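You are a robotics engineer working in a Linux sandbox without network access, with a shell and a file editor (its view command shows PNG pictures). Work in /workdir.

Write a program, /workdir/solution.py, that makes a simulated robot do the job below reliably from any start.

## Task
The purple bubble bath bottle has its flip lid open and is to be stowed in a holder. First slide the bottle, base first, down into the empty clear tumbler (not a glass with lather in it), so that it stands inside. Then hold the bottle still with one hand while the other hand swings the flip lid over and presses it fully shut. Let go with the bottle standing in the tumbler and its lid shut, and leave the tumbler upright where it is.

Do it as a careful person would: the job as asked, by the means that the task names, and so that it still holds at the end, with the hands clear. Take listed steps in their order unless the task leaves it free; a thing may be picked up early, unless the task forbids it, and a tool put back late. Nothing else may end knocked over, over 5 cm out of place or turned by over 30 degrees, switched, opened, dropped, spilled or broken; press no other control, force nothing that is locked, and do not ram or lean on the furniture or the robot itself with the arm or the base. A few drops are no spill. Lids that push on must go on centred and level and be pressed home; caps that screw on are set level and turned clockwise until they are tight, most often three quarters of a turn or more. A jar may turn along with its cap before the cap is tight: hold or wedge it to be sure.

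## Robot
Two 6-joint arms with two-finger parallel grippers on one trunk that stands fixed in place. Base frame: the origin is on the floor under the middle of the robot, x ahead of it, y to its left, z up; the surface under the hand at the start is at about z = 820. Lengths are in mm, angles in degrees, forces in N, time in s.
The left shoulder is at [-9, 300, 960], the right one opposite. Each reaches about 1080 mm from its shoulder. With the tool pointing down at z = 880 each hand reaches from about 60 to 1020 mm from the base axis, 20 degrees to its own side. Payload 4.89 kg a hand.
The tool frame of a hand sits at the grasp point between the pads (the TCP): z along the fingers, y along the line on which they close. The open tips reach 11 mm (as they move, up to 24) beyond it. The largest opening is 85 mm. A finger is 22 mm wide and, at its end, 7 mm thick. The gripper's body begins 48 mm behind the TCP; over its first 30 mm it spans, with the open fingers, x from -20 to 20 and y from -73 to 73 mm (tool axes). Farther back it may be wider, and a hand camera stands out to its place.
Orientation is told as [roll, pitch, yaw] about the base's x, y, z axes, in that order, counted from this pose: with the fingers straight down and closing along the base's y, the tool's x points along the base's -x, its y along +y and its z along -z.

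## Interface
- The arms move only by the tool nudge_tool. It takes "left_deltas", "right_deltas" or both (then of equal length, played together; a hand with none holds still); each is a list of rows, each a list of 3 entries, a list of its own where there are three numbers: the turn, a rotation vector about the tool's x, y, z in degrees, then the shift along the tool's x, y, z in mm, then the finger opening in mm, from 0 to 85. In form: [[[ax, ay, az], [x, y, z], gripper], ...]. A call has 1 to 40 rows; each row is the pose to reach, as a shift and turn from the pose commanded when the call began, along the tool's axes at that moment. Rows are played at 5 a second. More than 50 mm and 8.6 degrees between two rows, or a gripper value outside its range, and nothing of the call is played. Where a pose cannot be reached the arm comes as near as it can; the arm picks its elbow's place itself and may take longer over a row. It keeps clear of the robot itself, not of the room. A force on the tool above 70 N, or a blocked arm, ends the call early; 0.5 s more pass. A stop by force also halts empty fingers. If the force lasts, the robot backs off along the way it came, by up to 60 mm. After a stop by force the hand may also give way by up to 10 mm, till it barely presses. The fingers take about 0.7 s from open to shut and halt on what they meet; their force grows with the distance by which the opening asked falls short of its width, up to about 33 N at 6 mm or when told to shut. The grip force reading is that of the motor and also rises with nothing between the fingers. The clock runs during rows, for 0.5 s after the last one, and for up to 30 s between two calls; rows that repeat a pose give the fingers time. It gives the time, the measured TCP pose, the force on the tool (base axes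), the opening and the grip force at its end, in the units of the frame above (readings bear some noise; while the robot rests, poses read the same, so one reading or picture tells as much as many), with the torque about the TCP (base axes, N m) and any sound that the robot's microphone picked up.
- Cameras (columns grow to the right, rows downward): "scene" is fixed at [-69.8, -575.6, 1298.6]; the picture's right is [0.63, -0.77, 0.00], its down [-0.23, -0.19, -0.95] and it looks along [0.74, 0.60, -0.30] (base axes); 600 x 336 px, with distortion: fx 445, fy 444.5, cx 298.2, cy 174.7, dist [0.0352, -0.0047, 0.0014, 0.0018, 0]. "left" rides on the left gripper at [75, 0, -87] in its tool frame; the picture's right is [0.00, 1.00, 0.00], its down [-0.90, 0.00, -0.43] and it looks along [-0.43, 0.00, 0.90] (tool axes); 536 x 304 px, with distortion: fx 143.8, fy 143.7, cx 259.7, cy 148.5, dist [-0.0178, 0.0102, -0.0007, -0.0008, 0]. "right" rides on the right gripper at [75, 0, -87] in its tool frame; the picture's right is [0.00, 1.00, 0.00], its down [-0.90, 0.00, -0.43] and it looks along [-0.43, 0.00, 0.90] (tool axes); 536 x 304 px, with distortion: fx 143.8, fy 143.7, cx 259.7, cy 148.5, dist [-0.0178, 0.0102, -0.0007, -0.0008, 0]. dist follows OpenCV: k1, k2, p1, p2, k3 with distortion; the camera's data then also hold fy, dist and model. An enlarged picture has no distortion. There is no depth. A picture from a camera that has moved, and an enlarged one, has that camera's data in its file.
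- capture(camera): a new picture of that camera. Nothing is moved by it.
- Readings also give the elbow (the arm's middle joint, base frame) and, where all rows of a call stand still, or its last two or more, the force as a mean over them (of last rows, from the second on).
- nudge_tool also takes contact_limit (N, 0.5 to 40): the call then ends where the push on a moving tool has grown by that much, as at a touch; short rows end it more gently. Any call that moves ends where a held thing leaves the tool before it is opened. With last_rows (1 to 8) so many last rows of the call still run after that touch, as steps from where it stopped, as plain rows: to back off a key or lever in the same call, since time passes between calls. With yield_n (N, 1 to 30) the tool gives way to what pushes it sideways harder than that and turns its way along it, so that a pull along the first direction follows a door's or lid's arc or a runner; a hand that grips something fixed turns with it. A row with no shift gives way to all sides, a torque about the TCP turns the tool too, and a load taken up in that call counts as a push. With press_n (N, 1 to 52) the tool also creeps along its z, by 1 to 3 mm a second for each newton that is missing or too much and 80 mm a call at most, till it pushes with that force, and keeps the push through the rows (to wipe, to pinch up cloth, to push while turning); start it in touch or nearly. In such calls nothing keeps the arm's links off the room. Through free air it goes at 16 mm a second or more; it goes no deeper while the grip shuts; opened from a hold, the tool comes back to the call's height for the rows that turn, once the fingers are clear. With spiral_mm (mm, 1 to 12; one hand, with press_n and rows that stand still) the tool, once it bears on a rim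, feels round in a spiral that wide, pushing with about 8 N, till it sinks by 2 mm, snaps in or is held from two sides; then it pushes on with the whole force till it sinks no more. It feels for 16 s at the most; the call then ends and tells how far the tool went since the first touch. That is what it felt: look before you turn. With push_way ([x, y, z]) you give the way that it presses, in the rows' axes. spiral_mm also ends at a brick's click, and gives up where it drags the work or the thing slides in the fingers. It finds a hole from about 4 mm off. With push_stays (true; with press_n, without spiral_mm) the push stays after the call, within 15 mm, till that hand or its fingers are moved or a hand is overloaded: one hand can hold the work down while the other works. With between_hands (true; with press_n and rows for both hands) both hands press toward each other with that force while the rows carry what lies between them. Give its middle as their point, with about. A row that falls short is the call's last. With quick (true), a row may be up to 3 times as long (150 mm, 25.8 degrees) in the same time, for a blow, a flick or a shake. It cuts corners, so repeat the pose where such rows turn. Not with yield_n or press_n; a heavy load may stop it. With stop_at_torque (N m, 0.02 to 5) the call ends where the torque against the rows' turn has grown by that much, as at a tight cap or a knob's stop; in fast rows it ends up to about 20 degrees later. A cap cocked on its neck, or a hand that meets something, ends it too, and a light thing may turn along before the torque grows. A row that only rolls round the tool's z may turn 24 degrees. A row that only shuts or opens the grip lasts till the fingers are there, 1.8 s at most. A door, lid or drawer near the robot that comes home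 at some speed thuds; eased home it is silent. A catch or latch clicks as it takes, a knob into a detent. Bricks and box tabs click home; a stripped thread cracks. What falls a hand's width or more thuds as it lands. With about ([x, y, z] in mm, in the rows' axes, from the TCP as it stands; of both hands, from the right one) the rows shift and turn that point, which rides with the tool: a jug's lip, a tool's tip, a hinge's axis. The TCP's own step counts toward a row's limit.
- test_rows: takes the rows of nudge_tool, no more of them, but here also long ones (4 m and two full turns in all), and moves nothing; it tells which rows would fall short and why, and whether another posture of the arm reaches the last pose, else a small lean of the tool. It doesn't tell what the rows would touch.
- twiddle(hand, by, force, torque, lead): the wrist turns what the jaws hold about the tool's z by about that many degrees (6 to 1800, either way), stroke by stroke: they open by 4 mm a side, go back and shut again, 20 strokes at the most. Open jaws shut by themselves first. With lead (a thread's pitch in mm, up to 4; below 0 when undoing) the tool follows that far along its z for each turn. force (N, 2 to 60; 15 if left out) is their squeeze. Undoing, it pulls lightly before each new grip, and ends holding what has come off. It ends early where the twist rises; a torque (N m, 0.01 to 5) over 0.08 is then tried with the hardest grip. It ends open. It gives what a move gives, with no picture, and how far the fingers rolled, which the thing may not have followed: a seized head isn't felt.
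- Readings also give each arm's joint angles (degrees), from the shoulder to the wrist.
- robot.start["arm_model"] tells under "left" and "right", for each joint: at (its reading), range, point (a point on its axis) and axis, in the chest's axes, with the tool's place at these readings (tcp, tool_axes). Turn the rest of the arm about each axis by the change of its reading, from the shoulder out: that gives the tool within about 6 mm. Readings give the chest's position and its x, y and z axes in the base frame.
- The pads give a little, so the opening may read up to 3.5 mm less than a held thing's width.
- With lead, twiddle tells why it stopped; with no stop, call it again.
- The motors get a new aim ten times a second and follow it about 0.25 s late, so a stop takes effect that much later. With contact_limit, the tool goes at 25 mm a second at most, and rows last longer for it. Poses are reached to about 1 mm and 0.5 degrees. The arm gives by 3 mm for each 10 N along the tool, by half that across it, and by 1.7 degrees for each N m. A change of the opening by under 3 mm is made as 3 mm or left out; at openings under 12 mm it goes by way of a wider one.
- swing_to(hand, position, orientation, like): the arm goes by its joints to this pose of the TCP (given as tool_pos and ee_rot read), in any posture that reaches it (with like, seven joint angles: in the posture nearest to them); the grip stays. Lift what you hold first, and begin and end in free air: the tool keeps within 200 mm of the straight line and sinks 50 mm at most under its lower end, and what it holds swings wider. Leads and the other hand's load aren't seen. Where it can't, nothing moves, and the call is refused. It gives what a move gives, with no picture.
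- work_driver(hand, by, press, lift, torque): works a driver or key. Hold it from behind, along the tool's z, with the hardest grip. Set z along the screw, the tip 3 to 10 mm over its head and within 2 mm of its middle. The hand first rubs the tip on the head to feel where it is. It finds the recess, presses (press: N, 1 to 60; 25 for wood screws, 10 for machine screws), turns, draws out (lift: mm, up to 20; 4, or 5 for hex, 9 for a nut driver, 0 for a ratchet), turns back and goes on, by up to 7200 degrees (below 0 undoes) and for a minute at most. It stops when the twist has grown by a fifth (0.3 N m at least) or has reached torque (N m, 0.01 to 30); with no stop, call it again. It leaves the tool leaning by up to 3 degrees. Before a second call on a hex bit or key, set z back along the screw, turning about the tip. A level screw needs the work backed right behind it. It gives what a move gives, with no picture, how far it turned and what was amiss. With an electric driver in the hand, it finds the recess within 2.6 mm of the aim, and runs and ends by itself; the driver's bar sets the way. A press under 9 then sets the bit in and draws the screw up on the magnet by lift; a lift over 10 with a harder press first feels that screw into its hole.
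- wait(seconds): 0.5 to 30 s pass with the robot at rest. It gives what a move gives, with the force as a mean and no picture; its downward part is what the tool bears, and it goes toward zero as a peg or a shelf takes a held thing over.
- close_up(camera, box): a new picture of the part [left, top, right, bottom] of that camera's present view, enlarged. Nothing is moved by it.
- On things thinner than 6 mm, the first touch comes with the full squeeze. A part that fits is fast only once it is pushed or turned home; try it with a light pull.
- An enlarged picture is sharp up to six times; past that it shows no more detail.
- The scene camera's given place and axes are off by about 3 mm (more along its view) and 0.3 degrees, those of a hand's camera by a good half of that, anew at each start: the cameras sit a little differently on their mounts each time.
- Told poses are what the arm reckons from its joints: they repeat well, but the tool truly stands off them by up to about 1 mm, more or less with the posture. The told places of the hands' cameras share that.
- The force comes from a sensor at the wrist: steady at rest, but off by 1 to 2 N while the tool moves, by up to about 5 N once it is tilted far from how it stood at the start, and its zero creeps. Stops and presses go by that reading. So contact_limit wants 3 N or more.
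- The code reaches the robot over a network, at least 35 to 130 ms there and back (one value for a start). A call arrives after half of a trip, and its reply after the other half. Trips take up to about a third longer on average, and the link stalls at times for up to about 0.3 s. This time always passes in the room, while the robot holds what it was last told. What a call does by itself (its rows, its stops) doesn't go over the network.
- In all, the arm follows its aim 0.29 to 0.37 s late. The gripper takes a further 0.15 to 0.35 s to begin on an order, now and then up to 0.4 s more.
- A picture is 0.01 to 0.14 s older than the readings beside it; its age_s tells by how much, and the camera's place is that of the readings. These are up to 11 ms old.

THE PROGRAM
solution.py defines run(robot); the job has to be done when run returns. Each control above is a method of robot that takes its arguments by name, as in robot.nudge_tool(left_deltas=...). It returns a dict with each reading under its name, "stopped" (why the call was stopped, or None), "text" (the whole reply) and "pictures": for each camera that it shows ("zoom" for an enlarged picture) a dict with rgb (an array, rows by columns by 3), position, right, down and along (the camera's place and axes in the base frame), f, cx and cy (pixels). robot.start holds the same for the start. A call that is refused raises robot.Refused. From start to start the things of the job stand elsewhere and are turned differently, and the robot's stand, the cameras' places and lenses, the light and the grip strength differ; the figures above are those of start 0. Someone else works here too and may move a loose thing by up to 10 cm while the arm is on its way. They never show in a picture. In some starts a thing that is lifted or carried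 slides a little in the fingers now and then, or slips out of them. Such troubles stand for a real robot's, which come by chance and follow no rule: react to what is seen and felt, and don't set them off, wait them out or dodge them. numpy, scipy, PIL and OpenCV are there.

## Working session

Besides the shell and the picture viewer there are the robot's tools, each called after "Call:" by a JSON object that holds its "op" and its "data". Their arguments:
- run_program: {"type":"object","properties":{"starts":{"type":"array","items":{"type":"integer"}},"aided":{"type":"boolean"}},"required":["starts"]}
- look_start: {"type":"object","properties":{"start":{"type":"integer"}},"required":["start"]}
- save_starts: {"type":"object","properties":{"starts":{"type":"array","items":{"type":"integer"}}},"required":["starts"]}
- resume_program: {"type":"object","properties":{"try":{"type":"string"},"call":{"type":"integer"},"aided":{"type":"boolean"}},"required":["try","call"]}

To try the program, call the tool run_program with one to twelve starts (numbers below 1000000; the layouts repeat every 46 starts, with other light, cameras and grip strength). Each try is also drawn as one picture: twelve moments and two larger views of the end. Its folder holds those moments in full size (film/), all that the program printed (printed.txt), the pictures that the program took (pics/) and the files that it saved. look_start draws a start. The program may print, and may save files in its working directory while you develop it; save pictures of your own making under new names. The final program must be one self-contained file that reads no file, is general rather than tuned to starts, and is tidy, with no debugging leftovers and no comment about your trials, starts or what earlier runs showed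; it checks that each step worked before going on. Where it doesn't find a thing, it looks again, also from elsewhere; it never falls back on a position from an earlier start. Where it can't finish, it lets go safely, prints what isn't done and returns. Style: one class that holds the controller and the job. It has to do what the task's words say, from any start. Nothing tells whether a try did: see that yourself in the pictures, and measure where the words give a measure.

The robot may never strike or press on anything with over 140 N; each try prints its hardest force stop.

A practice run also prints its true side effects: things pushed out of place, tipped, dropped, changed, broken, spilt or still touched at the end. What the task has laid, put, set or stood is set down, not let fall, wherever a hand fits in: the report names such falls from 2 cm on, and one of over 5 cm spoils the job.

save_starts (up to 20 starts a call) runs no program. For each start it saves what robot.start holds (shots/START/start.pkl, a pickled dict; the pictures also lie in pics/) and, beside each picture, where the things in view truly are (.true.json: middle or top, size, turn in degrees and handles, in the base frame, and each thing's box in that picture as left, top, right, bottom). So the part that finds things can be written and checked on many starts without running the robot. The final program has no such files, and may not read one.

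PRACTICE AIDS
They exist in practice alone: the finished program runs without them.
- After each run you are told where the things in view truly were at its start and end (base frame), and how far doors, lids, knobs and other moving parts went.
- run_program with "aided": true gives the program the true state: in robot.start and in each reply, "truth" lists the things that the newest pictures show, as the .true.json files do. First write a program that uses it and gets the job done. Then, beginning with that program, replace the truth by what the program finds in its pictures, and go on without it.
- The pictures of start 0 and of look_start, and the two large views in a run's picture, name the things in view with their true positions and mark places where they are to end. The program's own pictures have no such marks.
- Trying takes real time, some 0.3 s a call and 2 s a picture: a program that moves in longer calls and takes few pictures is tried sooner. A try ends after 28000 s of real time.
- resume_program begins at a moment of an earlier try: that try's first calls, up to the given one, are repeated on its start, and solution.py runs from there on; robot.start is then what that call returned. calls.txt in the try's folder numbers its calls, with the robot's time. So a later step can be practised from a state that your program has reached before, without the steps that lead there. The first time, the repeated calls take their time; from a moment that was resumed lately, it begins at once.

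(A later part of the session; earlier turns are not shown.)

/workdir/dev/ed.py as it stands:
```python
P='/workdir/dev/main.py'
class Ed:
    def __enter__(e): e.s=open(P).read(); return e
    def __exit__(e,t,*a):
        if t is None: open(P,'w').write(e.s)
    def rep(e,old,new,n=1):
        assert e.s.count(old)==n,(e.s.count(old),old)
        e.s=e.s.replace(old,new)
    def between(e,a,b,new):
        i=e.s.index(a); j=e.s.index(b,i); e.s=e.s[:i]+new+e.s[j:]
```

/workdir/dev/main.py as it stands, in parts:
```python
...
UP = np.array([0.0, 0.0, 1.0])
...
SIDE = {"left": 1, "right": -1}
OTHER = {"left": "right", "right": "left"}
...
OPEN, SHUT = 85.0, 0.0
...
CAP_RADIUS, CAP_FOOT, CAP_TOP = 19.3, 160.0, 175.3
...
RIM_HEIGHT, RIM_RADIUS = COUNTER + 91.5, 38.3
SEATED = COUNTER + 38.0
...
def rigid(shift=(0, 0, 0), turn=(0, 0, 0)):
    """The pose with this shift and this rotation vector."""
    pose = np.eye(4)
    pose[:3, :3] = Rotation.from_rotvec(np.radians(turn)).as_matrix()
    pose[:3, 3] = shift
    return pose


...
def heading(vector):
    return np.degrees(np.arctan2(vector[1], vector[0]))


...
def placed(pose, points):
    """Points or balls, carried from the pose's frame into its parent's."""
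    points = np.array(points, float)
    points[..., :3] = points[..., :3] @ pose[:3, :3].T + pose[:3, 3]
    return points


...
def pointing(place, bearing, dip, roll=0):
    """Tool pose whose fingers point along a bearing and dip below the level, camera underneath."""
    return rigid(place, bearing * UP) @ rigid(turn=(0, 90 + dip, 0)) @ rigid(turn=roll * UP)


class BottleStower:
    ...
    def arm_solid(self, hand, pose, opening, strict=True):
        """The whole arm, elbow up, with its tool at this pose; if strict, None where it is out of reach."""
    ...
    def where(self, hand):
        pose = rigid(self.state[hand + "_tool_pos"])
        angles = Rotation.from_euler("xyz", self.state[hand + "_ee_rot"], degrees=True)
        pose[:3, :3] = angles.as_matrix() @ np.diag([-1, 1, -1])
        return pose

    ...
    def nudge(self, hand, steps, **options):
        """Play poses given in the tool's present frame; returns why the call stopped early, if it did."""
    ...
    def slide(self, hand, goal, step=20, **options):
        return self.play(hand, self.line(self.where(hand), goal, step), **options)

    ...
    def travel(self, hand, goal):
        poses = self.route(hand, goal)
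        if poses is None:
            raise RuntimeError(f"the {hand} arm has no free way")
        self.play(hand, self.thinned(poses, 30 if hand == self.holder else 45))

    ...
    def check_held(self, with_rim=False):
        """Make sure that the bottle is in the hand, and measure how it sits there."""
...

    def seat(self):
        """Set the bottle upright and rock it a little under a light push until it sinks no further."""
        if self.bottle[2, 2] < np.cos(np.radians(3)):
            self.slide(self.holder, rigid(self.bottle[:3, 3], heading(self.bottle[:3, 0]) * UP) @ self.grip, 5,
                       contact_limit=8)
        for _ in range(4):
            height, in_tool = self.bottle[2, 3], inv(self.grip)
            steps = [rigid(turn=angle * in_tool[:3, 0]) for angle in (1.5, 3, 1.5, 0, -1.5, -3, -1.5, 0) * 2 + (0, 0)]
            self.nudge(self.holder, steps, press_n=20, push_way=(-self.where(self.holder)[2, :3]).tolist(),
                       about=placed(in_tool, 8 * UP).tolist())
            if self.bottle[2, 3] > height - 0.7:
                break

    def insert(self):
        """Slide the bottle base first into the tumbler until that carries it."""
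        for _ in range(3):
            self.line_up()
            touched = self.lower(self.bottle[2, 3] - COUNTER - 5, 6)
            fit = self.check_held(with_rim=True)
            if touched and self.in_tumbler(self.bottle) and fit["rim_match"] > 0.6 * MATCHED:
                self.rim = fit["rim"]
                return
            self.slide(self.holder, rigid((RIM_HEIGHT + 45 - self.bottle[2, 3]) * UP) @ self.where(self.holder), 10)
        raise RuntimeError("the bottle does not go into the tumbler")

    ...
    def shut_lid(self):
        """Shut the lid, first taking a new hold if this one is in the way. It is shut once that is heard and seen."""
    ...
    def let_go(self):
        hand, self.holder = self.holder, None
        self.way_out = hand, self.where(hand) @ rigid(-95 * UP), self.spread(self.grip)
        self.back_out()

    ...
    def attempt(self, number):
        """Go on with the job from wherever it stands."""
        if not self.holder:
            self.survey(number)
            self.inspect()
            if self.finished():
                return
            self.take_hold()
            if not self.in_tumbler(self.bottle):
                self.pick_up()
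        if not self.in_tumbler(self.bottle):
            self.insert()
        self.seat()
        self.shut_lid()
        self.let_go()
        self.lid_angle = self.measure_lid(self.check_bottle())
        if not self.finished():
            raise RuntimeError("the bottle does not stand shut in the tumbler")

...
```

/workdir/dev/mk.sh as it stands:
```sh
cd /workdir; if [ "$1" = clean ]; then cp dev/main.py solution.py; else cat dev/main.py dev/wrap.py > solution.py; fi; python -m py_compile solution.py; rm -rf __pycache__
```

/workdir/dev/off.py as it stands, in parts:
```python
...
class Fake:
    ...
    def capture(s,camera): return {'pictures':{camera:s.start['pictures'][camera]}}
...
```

```bash
cd /workdir; cat > dev/exp_seat2.py <<'E'

# ---------------- experiment
def run(robot):
    c = BottleStower(robot)
    def truth():
        T = {t['name']: t for t in robot.capture(camera='scene')['truth']}
        return T['bubble bath bottle'], T['spare tumbler']
    b, t = truth()
    c.holder = h = min(SIDE, key=lambda s: norm(c.where(s)[:3, 3] - b['centre'])); o = OTHER[h]
    c.opening = dict.fromkeys(SIDE, SHUT)
    c.bottle = rigid(np.subtract(b['centre'], 87.7 * UP), b['yaw'] * UP); c.grip = inv(c.bottle) @ c.where(h); c.rim = np.r_[t['centre'][:2], RIM_HEIGHT, RIM_RADIUS]
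    def info(tag):
        b, t = truth(); s = c.state
        print(tag, s['t'], s[h + '_tool_pos'], 'F', s[h + '_force'], s[h + '_finger_gap'], '| o', s[o + '_tool_pos'], s[o + '_force'], bool(s['stopped']), '| B', b['centre'], b['yaw'], b['tilt'], 'T', t['centre'], t['yaw'], t['tilt'])
    def rock(A, F, n=16):
        in_tool = inv(c.grip)
        steps = [rigid(turn=A * np.sin(k * np.pi / 4) * in_tool[:3, 0]) for k in range(1, n + 1)] + [np.eye(4)] * 2
        c.nudge(h, steps, press_n=F, push_way=(-c.where(h)[2, :3]).tolist(), about=placed(in_tool, 18 * UP).tolist())
        info(f'rock A{A} F{F}')
    info('start')
    rock(5, 20, 32)
    tip = placed(c.bottle, (0, -3, CAP_TOP + 70))
    tool = pointing(tip + 24 * UP, heading(c.bottle[:3, 1]), 90)
    if c.arm_solid(o, tool, SHUT) is None: tool = pointing(tip + 24 * UP, heading(c.bottle[:3, 1]) + 180, 90)
    c.travel(o, tool)
    c.slide(o, rigid(-85 * UP) @ tool, 5, contact_limit=5); info('touch')
    for F in (30, 40, 52):
        c.nudge(o, [np.eye(4)] * 12, press_n=F, push_stays=True); info(f'press {F}')
    for k in range(2): rock(0, 20, 8)
    for k in range(3):
        c.nudge(o, [np.eye(4)] * 5, press_n=52, push_stays=True); rock(2, 20)
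    c.slide(o, rigid(85 * UP) @ c.where(o)); info('lift')
    c.let_go(); info('open')
    c.state = robot.wait(seconds=20); info('later')
E
(cat dev/main.py; cat dev/exp_seat2.py) > solution.py
```

```text
(no output)
```

Call:
{"op": "resume_program", "data": {"try": "018_start6", "call": 80, "aided": true}}

```text
start 6: the program crashed; ended at 191 s after 31 calls; force stops 0; side effects: shower gel is still touched; picture: runs/022_start6/film.png
truly, at the start (base frame, mm): bubble bath bottle middle [840.0, 58.0, 908.0], turned 127.0 degrees; spare tumbler middle [510.0, -112.0, 866.0], turned 122.0 degrees; bubble bath bottle flip lid middle [816.0, 40.0, 1014.0], turned to 110.0 degrees (shut 0.0, open 150.0); white lid middle [834.0, -205.0, 1030.0], turned -105.0 degrees; water bottle middle [834.0, -205.0, 926.0], turned -105.0 degrees
truly, at the end (base frame, mm): bubble bath bottle middle [508.0, -114.0, 936.0], turned 131.0 degrees; spare tumbler middle [509.0, -113.0, 866.0], turned 122.0 degrees; bubble bath bottle flip lid middle [485.0, -135.0, 1041.0], turned to 110.5 degrees (shut 0.0, open 150.0); water bottle middle [834.0, -205.0, 926.0], turned -105.0 degrees; white lid middle [834.0, -205.0, 1030.0], turned -105.0 degrees
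truly, parts that move: bubble bath bottle flip lid turns from 0 (shut) to 150 (open) degrees: 110 at the start, 110 to 110.5 on the way, 110.5 at the end; dish soap pump slides from 0 (shut) to 15 (open) mm: -0 at the start, -0 to -0 on the way, -0 at the end
] [-3.3, -1.2, -1.9] False | B [508.0, -114.0, 944.0] 132.0 1 T [509.0, -113.0, 866.0] 122.0 0
touch 154.1 [502.4, -107.4, 960.5] F [-1.1, 2.4, -5.1] 40.9 | o [507.9, -109.0, 1053.6] [0.4, -0.3, 1.8] True | B [509.0, -114.0, 942.0] 131.0 1 T [509.0, -113.0, 866.0] 123.0 0
press 30 157.4 [502.6, -106.9, 960.0] F [1.6, 3.6, -6.0] 40.9 | o [508.4, -108.5, 1052.9] [-3.3, -1.5, 29.0] False | B [509.0, -114.0, 942.0] 131.0 0 T [509.0, -113.0, 866.0] 123.0 0
press 40 160.7 [502.9, -107.3, 959.4] F [2.5, 2.9, -8.4] 40.9 | o [509.0, -108.8, 1052.2] [-4.0, -0.8, 39.2] False | B [509.0, -114.0, 941.0] 131.0 0 T [509.0, -113.0, 866.0] 123.0 0
press 52 164.0 [503.0, -106.9, 958.5] F [3.2, 3.1, -10.3] 40.9 | o [508.8, -108.6, 1051.5] [-5.2, -1.0, 53.4] False | B [509.0, -114.0, 940.0] 131.0 0 T [509.0, -113.0, 866.0] 123.0 0
rock A0 F20 166.9 [503.1, -107.0, 957.1] F [2.7, 1.7, 16.2] 40.9 | o [508.8, -108.6, 1050.3] [-4.4, -0.5, 50.0] False | B [509.0, -114.0, 939.0] 132.0 0 T [509.0, -113.0, 866.0] 123.0 0
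rock A0 F20 169.8 [502.9, -107.1, 955.9] F [5.1, 1.6, 17.0] 40.9 | o [508.7, -108.5, 1049.3] [-5.1, -0.6, 48.3] False | B [509.0, -114.0, 938.0] 132.0 0 T [509.0, -113.0, 866.0] 123.0 0
rock A2 F20 176.0 [502.7, -106.8, 953.2] F [2.8, 4.7, 18.2] 40.3 | o [508.3, -108.5, 1048.0] [-4.7, -2.2, 49.5] False | B [509.0, -114.0, 937.0] 132.0 0 T [509.0, -113.0, 866.0] 123.0 0
rock A2 F20 182.3 [502.6, -107.1, 950.9] F [5.5, 2.4, 16.6] 40.3 | o [508.4, -108.5, 1047.2] [-5.4, -0.8, 50.5] False | B [509.0, -113.0, 936.0] 131.0 0 T [509.0, -113.0, 866.0] 122.0 0
rock A2 F20 188.6 [502.7, -106.9, 948.9] F [5.5, 2.2, 16.3] 40.3 | o [508.4, -108.3, 1046.7] [-5.7, -0.6, 50.6] False | B [509.0, -113.0, 935.0] 131.0 0 T [509.0, -113.0, 866.0] 122.0 0
Traceback (most recent call last):
  File "solution.py", line 1306, in run
    c.slide(o, rigid(85 * UP) @ c.where(o)); info('lift')
    ~~~~~~~^^^^^^^^^^^^^^^^^^^^^^^^^^^^^^^^
  File "solution.py", line 288, in slide
    return self.play(hand, self.line(self.where(hand), goal, step), **options)
           ~~~~~~~~~^^^^^^^^^^^^^^^^^^^^^^^^^^^^^^^^^^^^^^^^^^^^^^^^^^^^^^^^^^
  File "solution.py", line 273, in play
    raise RuntimeError(f"the {hand} arm fell short of its aim")
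RuntimeError: the right arm fell short of its aim
```

```bash
cd /workdir
python - <<'E'
import sys; sys.path.insert(0,'dev')
from ed import Ed
with Ed() as e:
    e.between('    def seat(self):','    def insert(self):','''    def straighten(self):
        """Set the held bottle upright about its base, if it leans."""
        if self.bottle[2, 2] < np.cos(np.radians(2.5)):
            upright = rigid(self.bottle[:3, 3], heading(self.bottle[:3, 0]) * UP)
            self.slide(self.holder, upright @ self.grip, 5, contact_limit=10)

    def seat(self):
        """Rock the bottle under a light push until the tumbler's taper holds it."""
        in_tool, heights = inv(self.grip), [self.bottle[2, 3]]
        steps = [rigid(turn=angle * in_tool[:3, 0]) for angle in (3, 4.5, 3, 0, -3, -4.5, -3, 0) * 2 + (0, 0)]
        while heights[0] > SEATED and heights[0] - heights[-1] < 12:
            self.nudge(self.holder, steps, press_n=20, push_way=(-self.where(self.holder)[2, :3]).tolist(),
                       about=placed(in_tool, 18 * UP).tolist())
            heights.append(self.bottle[2, 3])
            if heights[-2] - heights[-1] < 0.8:
                break

''')
    e.rep('''        self.seat()
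        self.shut_lid()
        self.let_go()''','''        self.straighten()
        self.seat()
        self.shut_lid()
        self.straighten()
        self.let_go()''')
E
sed -n '/def straighten/,/def insert/p' dev/main.py; sed -n 205,216p runs/020_start8/calls.txt
cat > dev/exp_str.py <<'E'

def run(robot):
    c = BottleStower(robot)
    def truth():
        T = {t['name']: t for t in robot.capture(camera='scene')['truth']}
        return T['bubble bath bottle'], T['spare tumbler']
    b, t = truth()
    c.holder = h = min(SIDE, key=lambda s: norm(c.where(s)[:3, 3] - b['centre'])); o = OTHER[h]
    c.opening = dict.fromkeys(SIDE, SHUT); c.lid_angle = 0
    c.bottle = rigid(np.subtract(b['centre'], 87.7 * UP), b['yaw'] * UP); c.grip = inv(c.bottle) @ c.where(h); c.rim = np.r_[t['centre'][:2], RIM_HEIGHT, RIM_RADIUS]
    def info(tag):
        b, t = truth(); s = c.state
        print(tag, s['t'], s[h + '_tool_pos'], s[h + '_ee_rot'], 'F', s[h + '_force'], s[h + '_moment'], s[h + '_finger_gap'], s['stopped'] if 'stopped' in s else '', 'est', np.degrees(np.arccos(c.bottle[2, 2])).round(1), '| B', b['centre'], b['yaw'], b['tilt'], 'T', t['centre'], t['yaw'], t['tilt'])
    c.check_held(); c.check_held(); info('start')
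    c.straighten(); info('straight'); c.check_held(); info('seen')
    c.let_go(); info('open')
    c.state = robot.wait(seconds=20); info('later')
E
(cat dev/main.py; cat dev/exp_str.py) > solution.py
```

```text
    def straighten(self):
        """Set the held bottle upright about its base, if it leans."""
        if self.bottle[2, 2] < np.cos(np.radians(2.5)):
            upright = rigid(self.bottle[:3, 3], heading(self.bottle[:3, 0]) * UP)
            self.slide(self.holder, upright @ self.grip, 5, contact_limit=10)

    def seat(self):
        """Rock the bottle under a light push until the tumbler's taper holds it."""
        in_tool, heights = inv(self.grip), [self.bottle[2, 3]]
        steps = [rigid(turn=angle * in_tool[:3, 0]) for angle in (3, 4.5, 3, 0, -3, -4.5, -3, 0) * 2 + (0, 0)]
        while heights[0] > SEATED and heights[0] - heights[-1] < 12:
            self.nudge(self.holder, steps, press_n=20, push_way=(-self.where(self.holder)[2, :3]).tolist(),
                       about=placed(in_tool, 18 * UP).tolist())
            heights.append(self.bottle[2, 3])
            if heights[-2] - heights[-1] < 0.8:
                break

    def insert(self):
205 355.6 s nudge_tool
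206 355.8 s close_up
207 355.9 s close_up
208 356.0 s close_up
209 359.0 s nudge_tool
210 361.4 s nudge_tool
211 361.5 s close_up
212 361.6 s close_up
213 361.7 s close_up
214 364.9 s nudge_tool
215 367.1 s nudge_tool
216 372.5 s nudge_tool
```

Call:
{"op": "resume_program", "data": {"try": "020_start8", "call": 208, "aided": true}}

```text
start 8: the program ran to its end; ended at 388 s after 22 calls; force stops 0; side effects: none; picture: runs/023_start8/film.png
truly, at the start (base frame, mm): bubble bath bottle middle [573.0, 330.0, 908.0], turned -177.0 degrees; spare tumbler middle [430.0, 405.0, 866.0], turned -159.0 degrees; bubble bath bottle flip lid middle [575.0, 300.0, 1014.0], turned to 110.0 degrees (shut 0.0, open 150.0); white lid middle [685.0, 495.0, 1030.0], turned -60.0 degrees; lid middle [430.0, 661.0, 964.0], turned -90.0 degrees; deodorant can middle [430.0, 661.0, 897.0], turned -90.0 degrees; water bottle middle [685.0, 495.0, 926.0], turned -60.0 degrees; dish soap pump middle [773.0, 549.0, 991.0], slid to -0.0 (shut 0.0, open 15.0); paper bag middle [672.0, 697.0, 881.0]; dish soap bottle middle [775.0, 555.0, 889.0], turned -70.0 degrees; face cloth middle [677.0, 694.0, 833.0], its own corners [[618.0, 756.0, 825.0], [614.0, 747.0, 830.0], [599.0, 737.0, 832.0], [620.0, 756.0, 840.0]], 28% lying open
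truly, at the end (base frame, mm): bubble bath bottle middle [429.0, 404.0, 939.0], turned -122.0 degrees; spare tumbler middle [434.0, 410.0, 866.0], turned -156.0 degrees; bubble bath bottle flip lid middle [424.0, 396.0, 1031.0], turned to -0.0 degrees (shut 0.0, open 150.0); lid middle [430.0, 661.0, 964.0], turned -90.0 degrees; white lid middle [685.0, 495.0, 1030.0], turned -60.0 degrees; deodorant can middle [430.0, 661.0, 897.0], turned -90.0 degrees; water bottle middle [685.0, 495.0, 926.0], turned -60.0 degrees; top right drawer middle [531.0, 470.0, 664.0], slid to 0.0 (shut 0.0, open 380.0); dish soap pump middle [773.0, 549.0, 991.0], slid to -0.0 (shut 0.0, open 15.0)
truly, parts that move: bubble bath bottle flip lid turns from 0 (shut) to 150 (open) degrees: 110 at the start, -0 to 110 on the way, -0 at the end; dish soap pump slides from 0 (shut) to 15 (open) mm: -0 at the start, -0 to -0 on the way, -0 at the end; foam soap pump slides from 0 (shut) to 15 (open) mm: -0 at the start, -0 to -0 on the way, -0 at the end; tap lever turns from 0 (shut) to 25 (open) degrees: -0 at the start, -0 to -0 on the way, -0 at the end; socket lid turns from 0 (shut) to 100 (open) degrees: -0 at the start, -0 to -0 on the way, -0 at the end; top right drawer slides from 0 (shut) to 380 (open) mm: 0 at the start, 0 to 0 on the way, 0 at the end
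start 356.0 [426.9, 398.8, 949.5] [-2.2, -69.5, 59.4] F [-1.3, -2.0, 4.2] [-0.14, -0.09, -0.05] 40.1 None est 5.8 | B [429.0, 403.0, 939.0] -122.0 6 T [433.0, 410.0, 866.0] -156.0 0
straight 360.1 [432.4, 405.8, 952.6] [-0.7, -64.2, 58.0] F [-3.4, -4.2, 9.0] [-0.02, -0.17, -0.1] 40.1 None est 0.4 | B [434.0, 410.0, 941.0] -122.0 2 T [436.0, 413.0, 868.0] -156.0 4
seen 360.1 [432.4, 405.8, 952.6] [-0.7, -64.2, 58.0] F [-3.4, -4.2, 9.0] [-0.02, -0.17, -0.1] 40.1 None est 1.9 | B [434.0, 410.0, 941.0] -122.0 2 T [436.0, 413.0, 868.0] -156.0 4
open 366.6 [387.4, 335.7, 991.4] [-0.7, -63.8, 58.0] F [-2.2, -0.8, 2.1] [-0.18, -0.01, -0.19] 69.5 None est 1.9 | B [429.0, 404.0, 939.0] -122.0 6 T [434.0, 410.0, 866.0] -156.0 0
later 387.4 [387.5, 335.8, 991.4] [-0.7, -63.8, 58.0] F [-2.2, -1.1, 2.1] [-0.16, -0.02, -0.17] 69.5 None est 1.9 | B [429.0, 404.0, 939.0] -122.0 6 T [434.0, 410.0, 866.0] -156.0 0
```

```bash
cd /workdir; python - <<'E'
import sys; sys.path.insert(0,'dev')
from ed import Ed
with Ed() as e:
    e.between('    def straighten(self):','    def insert(self):','''    def seat(self):
        """Rock the bottle upright under a light push, until the tumbler's taper holds it."""
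        in_tool, height = inv(self.grip), self.bottle[2, 3]
        if height < SEATED and self.bottle[2, 2] > np.cos(np.radians(4)):
            return
        while self.bottle[2, 3] > height - 12:
            axes, before = self.where(self.holder)[:3, :3], self.bottle[2, 3]
            righting = np.degrees(np.cross(self.bottle[:3, 2], UP)) @ axes
            steps = [rigid(turn=min(1, row / 6) * righting + angle * in_tool[:3, 0])
                     for row, angle in enumerate((0,) + (3, 4.5, 3, 0, -3, -4.5, -3, 0) * 2 + (0, 0))]
            self.nudge(self.holder, steps, press_n=20, push_way=(-axes[2]).tolist(),
                       about=placed(in_tool, 18 * UP).tolist())
            if self.bottle[2, 3] > before - 0.8 or height < SEATED:
                break

''')
    e.rep('''        self.straighten()
        self.seat()
        self.shut_lid()
        self.straighten()
        self.let_go()''','''        self.seat()
        self.shut_lid()
        self.let_go()''')
E
sed -i 's/c.straighten()/c.seat()/' dev/exp_str.py; (cat dev/main.py; cat dev/exp_str.py) > solution.py
```

```text
(no output)
```

Call:
{"op": "resume_program", "data": {"try": "020_start8", "call": 208, "aided": true}}

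```text
start 8: the program ran to its end; ended at 390 s after 22 calls; force stops 0; side effects: none; picture: runs/024_start8/film.png
truly, at the start (base frame, mm): bubble bath bottle middle [573.0, 330.0, 908.0], turned -177.0 degrees; spare tumbler middle [430.0, 405.0, 866.0], turned -159.0 degrees; bubble bath bottle flip lid middle [575.0, 300.0, 1014.0], turned to 110.0 degrees (shut 0.0, open 150.0); white lid middle [685.0, 495.0, 1030.0], turned -60.0 degrees; lid middle [430.0, 661.0, 964.0], turned -90.0 degrees; deodorant can middle [430.0, 661.0, 897.0], turned -90.0 degrees; water bottle middle [685.0, 495.0, 926.0], turned -60.0 degrees; dish soap pump middle [773.0, 549.0, 991.0], slid to -0.0 (shut 0.0, open 15.0); paper bag middle [672.0, 697.0, 881.0]; dish soap bottle middle [775.0, 555.0, 889.0], turned -70.0 degrees; face cloth middle [677.0, 694.0, 833.0], its own corners [[618.0, 756.0, 825.0], [614.0, 747.0, 830.0], [599.0, 737.0, 832.0], [620.0, 756.0, 840.0]], 28% lying open
truly, at the end (base frame, mm): bubble bath bottle middle [430.0, 404.0, 938.0], turned -122.0 degrees; spare tumbler middle [434.0, 411.0, 866.0], turned -156.0 degrees; bubble bath bottle flip lid middle [425.0, 396.0, 1031.0], turned to -0.0 degrees (shut 0.0, open 150.0); lid middle [430.0, 661.0, 964.0], turned -90.0 degrees; white lid middle [685.0, 495.0, 1030.0], turned -60.0 degrees; deodorant can middle [430.0, 661.0, 897.0], turned -90.0 degrees; water bottle middle [685.0, 495.0, 926.0], turned -60.0 degrees; top right drawer middle [531.0, 470.0, 664.0], slid to 0.0 (shut 0.0, open 380.0); dish soap pump middle [773.0, 549.0, 991.0], slid to -0.0 (shut 0.0, open 15.0)
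truly, parts that move: bubble bath bottle flip lid turns from 0 (shut) to 150 (open) degrees: 110 at the start, -0 to 110 on the way, -0 at the end; dish soap pump slides from 0 (shut) to 15 (open) mm: -0 at the start, -0 to -0 on the way, -0 at the end; top right drawer slides from 0 (shut) to 380 (open) mm: 0 at the start, 0 to 0 on the way, 0 at the end
start 356.0 [426.9, 398.8, 949.5] [-2.2, -69.5, 59.4] F [-1.3, -2.0, 4.2] [-0.14, -0.09, -0.05] 40.1 None est 5.6 | B [429.0, 403.0, 939.0] -122.0 6 T [433.0, 410.0, 866.0] -156.0 0
straight 362.5 [430.3, 403.1, 945.9] [-0.6, -64.6, 58.2] F [-5.2, -7.0, 20.4] [-0.06, -0.01, -0.1] 39.5 None est 0.7 | B [432.0, 407.0, 940.0] -122.0 4 T [434.0, 412.0, 867.0] -156.0 2
seen 362.5 [430.3, 403.1, 945.9] [-0.6, -64.6, 58.2] F [-5.2, -7.0, 20.4] [-0.06, -0.01, -0.1] 39.5 None est 3.8 | B [432.0, 407.0, 939.0] -122.0 4 T [435.0, 412.0, 867.0] -156.0 2
open 369.1 [385.8, 334.1, 977.9] [-0.4, -63.7, 57.6] F [-2.0, -1.2, 1.9] [-0.14, 0.0, -0.15] 69.2 None est 3.8 | B [430.0, 404.0, 938.0] -122.0 6 T [434.0, 411.0, 866.0] -156.0 0
later 389.8 [385.8, 334.2, 977.9] [-0.4, -63.7, 57.6] F [-2.0, -1.2, 1.7] [-0.13, -0.01, -0.13] 69.2 None est 3.8 | B [430.0, 404.0, 938.0] -122.0 6 T [434.0, 411.0, 866.0] -156.0 0
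```

```bash
cd /workdir; cp dev/main.py dev/main_025.py; sh dev/mk.sh; cat dev/summ.py
```

```text
import pickle,json,glob,os,sys,numpy as np
ids=sorted(int(x) for x in os.listdir('shots'))
names=set()
for i in ids:
    s=pickle.load(open(f'shots/{i}/start.pkl','rb'))
    th={}
    for c in('scene','left','right'):
        for t in json.load(open(f'shots/{i}/pics/000_{c}.true.json'))['things']:
            th.setdefault(t['name'],dict(t,cams=[]))['cams'].append(c[0])
    names|=set(th)
    b=th['bubble bath bottle'];t=th['spare tumbler'];l=th['bubble bath bottle flip lid']
    g=lambda n:[int(x) for x in th[n]['centre'][:2]] if n in th else None
    print(i,'B',g('bubble bath bottle'),int(b['yaw']),''.join(b['cams']),'T',g('spare tumbler'),''.join(t['cams']),'d',int(np.hypot(*(np.array(b['centre'])-t['centre'])[:2])),l['now'],'deo',g('lid'),'wb',g('white lid'), {tuple(b['size']),tuple(t['size'])}=={(68.,42.,175.),(80.,78.,92.)})
print(names)
```

Call:
{"op": "run_program", "data": {"starts": [12,13,14,15,17,18,19,20,21,22,23,25], "aided": true}}

```text
start 12: the program ran to its end; ended at 214 s after 113 calls; force stops 0; side effects: none; picture: runs/025_start12/film.png
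truly, at the start (base frame, mm): bubble bath bottle middle [415.0, 169.0, 908.0], turned 49.0 degrees; spare tumbler middle [366.0, 21.0, 866.0], turned -89.0 degrees; bubble bath bottle flip lid middle [392.0, 188.0, 1014.0], turned to 110.0 degrees (shut 0.0, open 150.0); lid middle [430.0, 585.0, 964.0], turned -90.0 degrees; white lid middle [685.0, 445.0, 1030.0], turned -60.0 degrees; deodorant can middle [430.0, 585.0, 897.0], turned -90.0 degrees; water bottle middle [685.0, 445.0, 926.0], turned -60.0 degrees
truly, at the end (base frame, mm): bubble bath bottle middle [369.0, 17.0, 942.0], turned 122.0 degrees; spare tumbler middle [366.0, 21.0, 866.0], turned -91.0 degrees; bubble bath bottle flip lid middle [374.0, 12.0, 1034.0], turned to -0.0 degrees (shut 0.0, open 150.0); lid middle [430.0, 585.0, 964.0], turned -90.0 degrees
truly, parts that move: bubble bath bottle flip lid turns from 0 (shut) to 150 (open) degrees: 110 at the start, -0 to 110.4 on the way, -0 at the end; dish soap pump slides from 0 (shut) to 15 (open) mm: -0 at the start, -0 to -0 on the way, -0 at the end; tap lever turns from 0 (shut) to 25 (open) degrees: -0 at the start, -0 to -0 on the way, -0 at the end; temperature lever turns from -45 (shut) to 45 (open) degrees: -3 at the start, -3 to -3 on the way, -3 at the end; foam soap pump slides from 0 (shut) to 15 (open) mm: -0 at the start, -0 to -0 on the way, -0 at the end
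Done: the bottle stands in the tumbler with its lid shut.

start 13: the program ran to its end; ended at 466 s after 247 calls; force stops 0; side effects: none; picture: runs/025_start13/film.png
truly, at the start (base frame, mm): bubble bath bottle middle [873.0, 67.0, 908.0], turned 61.0 degrees; spare tumbler middle [608.0, -222.0, 866.0], turned 163.0 degrees; bubble bath bottle flip lid middle [847.0, 82.0, 1014.0], turned to 110.0 degrees (shut 0.0, open 150.0); white lid middle [870.0, -170.0, 1030.0], turned -105.0 degrees
truly, at the end (base frame, mm): bubble bath bottle middle [606.0, -232.0, 943.0], turned 24.0 degrees; spare tumbler middle [607.0, -232.0, 866.0], turned -173.0 degrees; bubble bath bottle flip lid middle [606.0, -232.0, 1036.0], turned to -0.0 degrees (shut 0.0, open 150.0)
truly, parts that move: bubble bath bottle flip lid turns from 0 (shut) to 150 (open) degrees: 110 at the start, -0 to 110.1 on the way, -0 at the end; wall cabinet mirror door turns from 0 (shut) to 105 (open) degrees: 0 at the start, 0 to 0 on the way, 0 at the end; dish soap pump slides from 0 (shut) to 15 (open) mm: -0 at the start, -0 to -0 on the way, -0 at the end; top right drawer slides from 0 (shut) to 380 (open) mm: 0 at the start, 0 to 0 on the way, 0 at the end; top left drawer slides from 0 (shut) to 380 (open) mm: 0 at the start, 0 to 0 on the way, 0 at the end; brown hair clip wing turns from 0 (shut) to 50 (open) degrees: -0 at the start, -0 to -0 on the way, -0 at the end
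Setback: the left arm was stopped: stopped in row 4 (left hand): the held thing left the tool; the commanded pose is now the measured one.
Setback: the left arm was stopped: stopped in row 23 (left hand): the held thing left the tool; the commanded pose is now the measured one.
Done: the bottle stands in the tumbler with its lid shut.

start 14: the program ran to its end; ended at 208 s after 112 calls; force stops 0; side effects: none; picture: runs/025_start14/film.png
truly, at the start (base frame, mm): bubble bath bottle middle [735.0, -98.0, 908.0], turned -109.0 degrees; spare tumbler middle [409.0, -253.0, 866.0], turned -116.0 degrees; bubble bath bottle flip lid middle [763.0, -108.0, 1014.0], turned to 110.0 degrees (shut 0.0, open 150.0); lid middle [821.0, 142.0, 964.0], turned -135.0 degrees
truly, at the end (base frame, mm): bubble bath bottle middle [410.0, -255.0, 940.0], turned 144.0 degrees; spare tumbler middle [403.0, -251.0, 866.0], turned -121.0 degrees; bubble bath bottle flip lid middle [418.0, -260.0, 1032.0], turned to -0.0 degrees (shut 0.0, open 150.0)
truly, parts that move: bubble bath bottle flip lid turns from 0 (shut) to 150 (open) degrees: 110 at the start, -0 to 110.4 on the way, -0 at the end; wall cabinet mirror door turns from 0 (shut) to 105 (open) degrees: 0 at the start, 0 to 0 on the way, 0 at the end; dish soap pump slides from 0 (shut) to 15 (open) mm: -0 at the start, -0 to -0 on the way, -0 at the end; top right drawer slides from 0 (shut) to 380 (open) mm: 0 at the start, 0 to 0 on the way, 0 at the end; brown hair clip wing turns from 0 (shut) to 50 (open) degrees: -0 at the start, -0 to -0 on the way, -0 at the end; hair dryer switch slides from 0 (shut) to 22 (open) mm: -0 at the start, -0 to -0 on the way, -0 at the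 end
Done: the bottle stands in the tumbler with its lid shut.

start 15: the program ran to its end; ended at 179 s after 110 calls; force stops 0; side effects: none; picture: runs/025_start15/film.png
truly, at the start (base frame, mm): bubble bath bottle middle [899.0, 93.0, 908.0], turned 158.0 degrees; spare tumbler middle [588.0, 11.0, 866.0], turned 108.0 degrees; bubble bath bottle flip lid middle [888.0, 65.0, 1014.0], turned to 110.0 degrees (shut 0.0, open 150.0); white lid middle [870.0, -170.0, 1030.0], turned -105.0 degrees; water bottle middle [870.0, -170.0, 926.0], turned -105.0 degrees
truly, at the end (base frame, mm): bubble bath bottle middle [587.0, 10.0, 943.0], turned 146.0 degrees; spare tumbler middle [588.0, 11.0, 866.0], turned 107.0 degrees; bubble bath bottle flip lid middle [586.0, 11.0, 1036.0], turned to -0.0 degrees (shut 0.0, open 150.0)
truly, parts that move: bubble bath bottle flip lid turns from 0 (shut) to 150 (open) degrees: 110 at the start, -0 to 110.3 on the way, -0 at the end; wall cabinet mirror door turns from 0 (shut) to 105 (open) degrees: 0 at the start, 0 to 0 on the way, 0 at the end; dish soap pump slides from 0 (shut) to 15 (open) mm: -0 at the start, -0 to -0 on the way, -0 at the end; top right drawer slides from 0 (shut) to 380 (open) mm: 0 at the start, 0 to 0 on the way, 0 at the end; top left drawer slides from 0 (shut) to 380 (open) mm: 0 at the start, 0 to 0 on the way, 0 at the end
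Done: the bottle stands in the tumbler with its lid shut.

start 17: the program ran to its end; ended at 194 s after 115 calls; force stops 0; side effects: none; picture: runs/025_start17/film.png
truly, at the start (base frame, mm): bubble bath bottle middle [817.0, -78.0, 908.0], turned -66.0 degrees; spare tumbler middle [679.0, 0.0, 866.0], turned -52.0 degrees; bubble bath bottle flip lid middle [844.0, -66.0, 1014.0], turned to 110.0 degrees (shut 0.0, open 150.0); white lid middle [870.0, -240.0, 1030.0], turned -105.0 degrees
truly, at the end (base frame, mm): bubble bath bottle middle [682.0, -3.0, 939.0], turned -36.0 degrees; spare tumbler middle [675.0, 1.0, 866.0], turned -54.0 degrees; bubble bath bottle flip lid middle [690.0, -9.0, 1031.0], turned to -0.0 degrees (shut 0.0, open 150.0)
truly, parts that move: bubble bath bottle flip lid turns from 0 (shut) to 150 (open) degrees: 110 at the start, -0 to 110.4 on the way, -0 at the end; wall cabinet mirror door turns from 0 (shut) to 105 (open) degrees: 0 at the start, 0 to 0 on the way, 0 at the end; dish soap pump slides from 0 (shut) to 15 (open) mm: -0 at the start, -0 to -0 on the way, -0 at the end; top right drawer slides from 0 (shut) to 380 (open) mm: 0 at the start, 0 to 0 on the way, 0 at the end; top left drawer slides from 0 (shut) to 380 (open) mm: 0 at the start, 0 to 0 on the way, 0 at the end; brown hair clip wing turns from 0 (shut) to 50 (open) degrees: -0 at the start, -0 to -0 on the way, -0 at the end
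Done: the bottle stands in the tumbler with its lid shut.

start 18: the program ran to its end; ended at 193 s after 109 calls; force stops 0; side effects: none; picture: runs/025_start18/film.png
truly, at the start (base frame, mm): bubble bath bottle middle [563.0, 324.0, 908.0], turned -8.0 degrees; spare tumbler middle [552.0, 428.0, 866.0], turned 20.0 degrees; bubble bath bottle flip lid middle [567.0, 353.0, 1014.0], turned to 110.0 degrees (shut 0.0, open 150.0); lid middle [430.0, 661.0, 964.0], turned -90.0 degrees; white lid middle [685.0, 495.0, 1030.0], turned -60.0 degrees; deodorant can middle [430.0, 661.0, 897.0], turned -90.0 degrees; water bottle middle [685.0, 495.0, 926.0], turned -60.0 degrees
truly, at the end (base frame, mm): bubble bath bottle middle [552.0, 429.0, 943.0], turned 61.0 degrees; spare tumbler middle [553.0, 430.0, 866.0], turned 18.0 degrees; bubble bath bottle flip lid middle [551.0, 428.0, 1035.0], turned to -0.0 degrees (shut 0.0, open 150.0)
truly, parts that move: bubble bath bottle flip lid turns from 0 (shut) to 150 (open) degrees: 110 at the start, -0 to 110.3 on the way, -0 at the end; dish soap pump slides from 0 (shut) to 15 (open) mm: -0 at the start, -0 to -0 on the way, -0 at the end; foam soap pump slides from 0 (shut) to 15 (open) mm: -0 at the start, -0 to -0 on the way, -0 at the end; tap lever turns from 0 (shut) to 25 (open) degrees: -0 at the start, -0 to -0 on the way, -0 at the end; temperature lever turns from -45 (shut) to 45 (open) degrees: -3 at the start, -3 to -3 on the way, -3 at the end; socket lid turns from 0 (shut) to 100 (open) degrees: -0 at the start, -0 to -0 on the way, -0 at the end; brown hair clip wing turns from 0 (shut) to 50 (open) degrees: -0 at the start, -0 to -0 on the way, -0 at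 the end; hair dryer switch slides from 0 (shut) to 22 (open) mm: -0 at the start, -0 to -0 on the way, -0 at the end
Done: the bottle stands in the tumbler with its lid shut.

start 19: the program ran to its end; ended at 406 s after 241 calls; force stops 0; side effects: none; picture: runs/025_start19/film.png
truly, at the start (base frame, mm): bubble bath bottle middle [653.0, -85.0, 908.0], turned -99.0 degrees; spare tumbler middle [767.0, 0.0, 866.0], turned 129.0 degrees; bubble bath bottle flip lid middle [682.0, -90.0, 1014.0], turned to 110.0 degrees (shut 0.0, open 150.0); lid middle [812.0, 248.0, 964.0], turned -135.0 degrees; white lid middle [870.0, -170.0, 1030.0], turned -105.0 degrees
truly, at the end (base frame, mm): bubble bath bottle middle [767.0, -4.0, 939.0], turned 166.0 degrees; spare tumbler middle [760.0, -1.0, 866.0], turned 123.0 degrees; bubble bath bottle flip lid middle [775.0, -8.0, 1031.0], turned to -0.0 degrees (shut 0.0, open 150.0)
truly, parts that move: bubble bath bottle flip lid turns from 0 (shut) to 150 (open) degrees: 110 at the start, -0 to 111 on the way, -0 at the end; wall cabinet mirror door turns from 0 (shut) to 105 (open) degrees: 0 at the start, 0 to 0 on the way, 0 at the end; dish soap pump slides from 0 (shut) to 15 (open) mm: -0 at the start, -0 to -0 on the way, -0 at the end; top right drawer slides from 0 (shut) to 380 (open) mm: 0 at the start, 0 to 0 on the way, 0 at the end; brown hair clip wing turns from 0 (shut) to 50 (open) degrees: -0 at the start, -0 to -0 on the way, -0 at the end
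Setback: the lid does not stay shut.
Done: the bottle stands in the tumbler with its lid shut.

start 20: the program ran to its end; ended at 185 s after 108 calls; force stops 0; side effects: none; picture: runs/025_start20/film.png
truly, at the start (base frame, mm): bubble bath bottle middle [829.0, -16.0, 908.0], turned -70.0 degrees; spare tumbler middle [483.0, -242.0, 866.0], turned 74.0 degrees; bubble bath bottle flip lid middle [858.0, -6.0, 1014.0], turned to 110.0 degrees (shut 0.0, open 150.0); white lid middle [870.0, -170.0, 1030.0], turned -105.0 degrees; water bottle middle [870.0, -170.0, 926.0], turned -105.0 degrees; lid middle [771.0, 93.0, 964.0], turned -135.0 degrees
truly, at the end (base frame, mm): bubble bath bottle middle [483.0, -243.0, 944.0], turned -46.0 degrees; spare tumbler middle [483.0, -243.0, 866.0], turned 74.0 degrees; bubble bath bottle flip lid middle [484.0, -243.0, 1037.0], turned to -0.0 degrees (shut 0.0, open 150.0)
truly, parts that move: bubble bath bottle flip lid turns from 0 (shut) to 150 (open) degrees: 110 at the start, -0 to 110.3 on the way, -0 at the end; wall cabinet mirror door turns from 0 (shut) to 105 (open) degrees: 0 at the start, 0 to 0 on the way, 0 at the end; dish soap pump slides from 0 (shut) to 15 (open) mm: -0 at the start, -0 to -0 on the way, -0 at the end; top right drawer slides from 0 (shut) to 380 (open) mm: 0 at the start, 0 to 0 on the way, 0 at the end; brown hair clip wing turns from 0 (shut) to 50 (open) degrees: -0 at the start, -0 to -0 on the way, -0 at the end; hair dryer switch slides from 0 (shut) to 22 (open) mm: -0 at the start, -0 to -0 on the way, -0 at the end; top left drawer slides from 0 (shut) to 380 (open) mm: 0 at the start, 0 to 0 on the way, 0 at the end; drain stopper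 turns from 0 (shut) to 90 (open) degrees: 90 at the start, 90 to 90 on the way, 90 at the end
Done: the bottle stands in the tumbler with its lid shut.

start 21: the program ran to its end; ended at 821 s after 430 calls; force stops 0; side effects: none; picture: runs/025_start21/film.png
truly, at the start (base frame, mm): bubble bath bottle middle [926.0, 52.0, 908.0], turned 94.0 degrees; spare tumbler middle [762.0, -15.0, 866.0], turned -15.0 degrees; bubble bath bottle flip lid middle [896.0, 50.0, 1014.0], turned to 110.0 degrees (shut 0.0, open 150.0)
truly, at the end (base frame, mm): bubble bath bottle middle [765.0, -19.0, 941.0], turned 133.0 degrees; spare tumbler middle [759.0, -14.0, 866.0], turned -14.0 degrees; bubble bath bottle flip lid middle [749.0, -49.0, 1045.0], turned to 122.9 degrees (shut 0.0, open 150.0)
truly, parts that move: bubble bath bottle flip lid turns from 0 (shut) to 150 (open) degrees: 110 at the start, 110 to 126.2 on the way, 122.9 at the end; wall cabinet mirror door turns from 0 (shut) to 105 (open) degrees: 0 at the start, 0 to 0 on the way, 0 at the end; dish soap pump slides from 0 (shut) to 15 (open) mm: -0 at the start, -0 to -0 on the way, -0 at the end; top right drawer slides from 0 (shut) to 380 (open) mm: 0 at the start, 0 to 0 on the way, 0 at the end; top left drawer slides from 0 (shut) to 380 (open) mm: 0 at the start, 0 to 0 on the way, 0 at the end; hair dryer switch slides from 0 (shut) to 22 (open) mm: -0 at the start, -0 to -0 on the way, -0 at the end
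Setback: this grip leaves no room to swing the lid.
Setback: there is no room to take hold of the bottle.
Setback: there is no room to take hold of the bottle.
Setback: there is no room to take hold of the bottle.
Setback: there is no room to take hold of the bottle.
Setback: there is no room to take hold of the bottle.
Setback: there is no room to take hold of the bottle.
Setback: there is no room to take hold of the bottle.
Not done: the lid is not known to be pressed shut.

start 22: the program ran to its end; ended at 219 s after 114 calls; force stops 0; side effects: none; picture: runs/025_start22/film.png
truly, at the start (base frame, mm): bubble bath bottle middle [678.0, -158.0, 908.0], turned -5.0 degrees; spare tumbler middle [753.0, 12.0, 866.0], turned 125.0 degrees; bubble bath bottle flip lid middle [681.0, -128.0, 1014.0], turned to 110.0 degrees (shut 0.0, open 150.0); lid middle [844.0, 166.0, 964.0], turned -135.0 degrees
truly, at the end (base frame, mm): bubble bath bottle middle [759.0, 16.0, 941.0], turned 36.0 degrees; spare tumbler middle [752.0, 12.0, 866.0], turned 122.0 degrees; bubble bath bottle flip lid middle [767.0, 20.0, 1033.0], turned to -0.0 degrees (shut 0.0, open 150.0)
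truly, parts that move: bubble bath bottle flip lid turns from 0 (shut) to 150 (open) degrees: 110 at the start, -0 to 110.4 on the way, -0 at the end; wall cabinet mirror door turns from 0 (shut) to 105 (open) degrees: 0 at the start, 0 to 0 on the way, 0 at the end; dish soap pump slides from 0 (shut) to 15 (open) mm: -0 at the start, -0 to -0 on the way, -0 at the end; top right drawer slides from 0 (shut) to 380 (open) mm: 0 at the start, 0 to 0 on the way, 0 at the end; brown hair clip wing turns from 0 (shut) to 50 (open) degrees: -0 at the start, -0 to -0 on the way, -0 at the end
Done: the bottle stands in the tumbler with its lid shut.

start 23: the program ran to its end; ended at 188 s after 109 calls; force stops 0; side effects: none; picture: runs/025_start23/film.png
truly, at the start (base frame, mm): bubble bath bottle middle [844.0, 231.0, 908.0], turned 63.0 degrees; spare tumbler middle [740.0, -113.0, 866.0], turned 50.0 degrees; bubble bath bottle flip lid middle [818.0, 244.0, 1014.0], turned to 110.0 degrees (shut 0.0, open 150.0)
truly, at the end (base frame, mm): bubble bath bottle middle [741.0, -113.0, 942.0], turned 59.0 degrees; spare tumbler middle [740.0, -112.0, 866.0], turned 51.0 degrees; bubble bath bottle flip lid middle [742.0, -113.0, 1035.0], turned to -0.0 degrees (shut 0.0, open 150.0)
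truly, parts that move: bubble bath bottle flip lid turns from 0 (shut) to 150 (open) degrees: 110 at the start, -0 to 110.3 on the way, -0 at the end; wall cabinet mirror door turns from 0 (shut) to 105 (open) degrees: 0 at the start, 0 to 0 on the way, 0 at the end; dish soap pump slides from 0 (shut) to 15 (open) mm: -0 at the start, -0 to -0 on the way, -0 at the end; top right drawer slides from 0 (shut) to 380 (open) mm: 0 at the start, 0 to 0 on the way, 0 at the end; top left drawer slides from 0 (shut) to 380 (open) mm: 0 at the start, 0 to 0 on the way, 0 at the end; brown hair clip wing turns from 0 (shut) to 50 (open) degrees: -0 at the start, -0 to -0 on the way, -0 at the end; hair dryer switch slides from 0 (shut) to 22 (open) mm: -0 at the start, -0 to -0 on the way, -0 at the end
Done: the bottle stands in the tumbler with its lid shut.

start 25: the program ran to its end; ended at 405 s after 220 calls; force stops 0; side effects: none; picture: runs/025_start25/film.png
truly, at the start (base frame, mm): bubble bath bottle middle [867.0, 28.0, 908.0], turned -13.0 degrees; spare tumbler middle [666.0, -38.0, 866.0], turned 143.0 degrees; bubble bath bottle flip lid middle [873.0, 58.0, 1014.0], turned to 110.0 degrees (shut 0.0, open 150.0)
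truly, at the end (base frame, mm): bubble bath bottle middle [665.0, -38.0, 943.0], turned -83.0 degrees; spare tumbler middle [666.0, -39.0, 866.0], turned 140.0 degrees; bubble bath bottle flip lid middle [664.0, -36.0, 1035.0], turned to -0.0 degrees (shut 0.0, open 150.0)
truly, parts that move: bubble bath bottle flip lid turns from 0 (shut) to 150 (open) degrees: 110 at the start, 0 to 110.1 on the way, -0 at the end; wall cabinet mirror door turns from 0 (shut) to 105 (open) degrees: 0 at the start, 0 to 0 on the way, 0 at the end; dish soap pump slides from 0 (shut) to 15 (open) mm: -0 at the start, -0 to -0 on the way, -0 at the end; top right drawer slides from 0 (shut) to 380 (open) mm: 0 at the start, 0 to 0 on the way, 0 at the end; top left drawer slides from 0 (shut) to 380 (open) mm: 0 at the start, 0 to 0 on the way, 0 at the end; hair dryer switch slides from 0 (shut) to 22 (open) mm: -0 at the start, -0 to -0 on the way, -0 at the end; brown hair clip wing turns from 0 (shut) to 50 (open) degrees: -0 at the start, -0 to -0 on the way, -0 at the end; middle right drawer slides from 0 (shut) to 380 (open) mm: 0 at the start, 0 to 0 on the way, 0 at the end
Setback: the left arm was stopped: stopped in row 5 (left hand): the held thing left the tool; the commanded pose is now the measured one.
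Done: the bottle stands in the tumbler with its lid shut.
```

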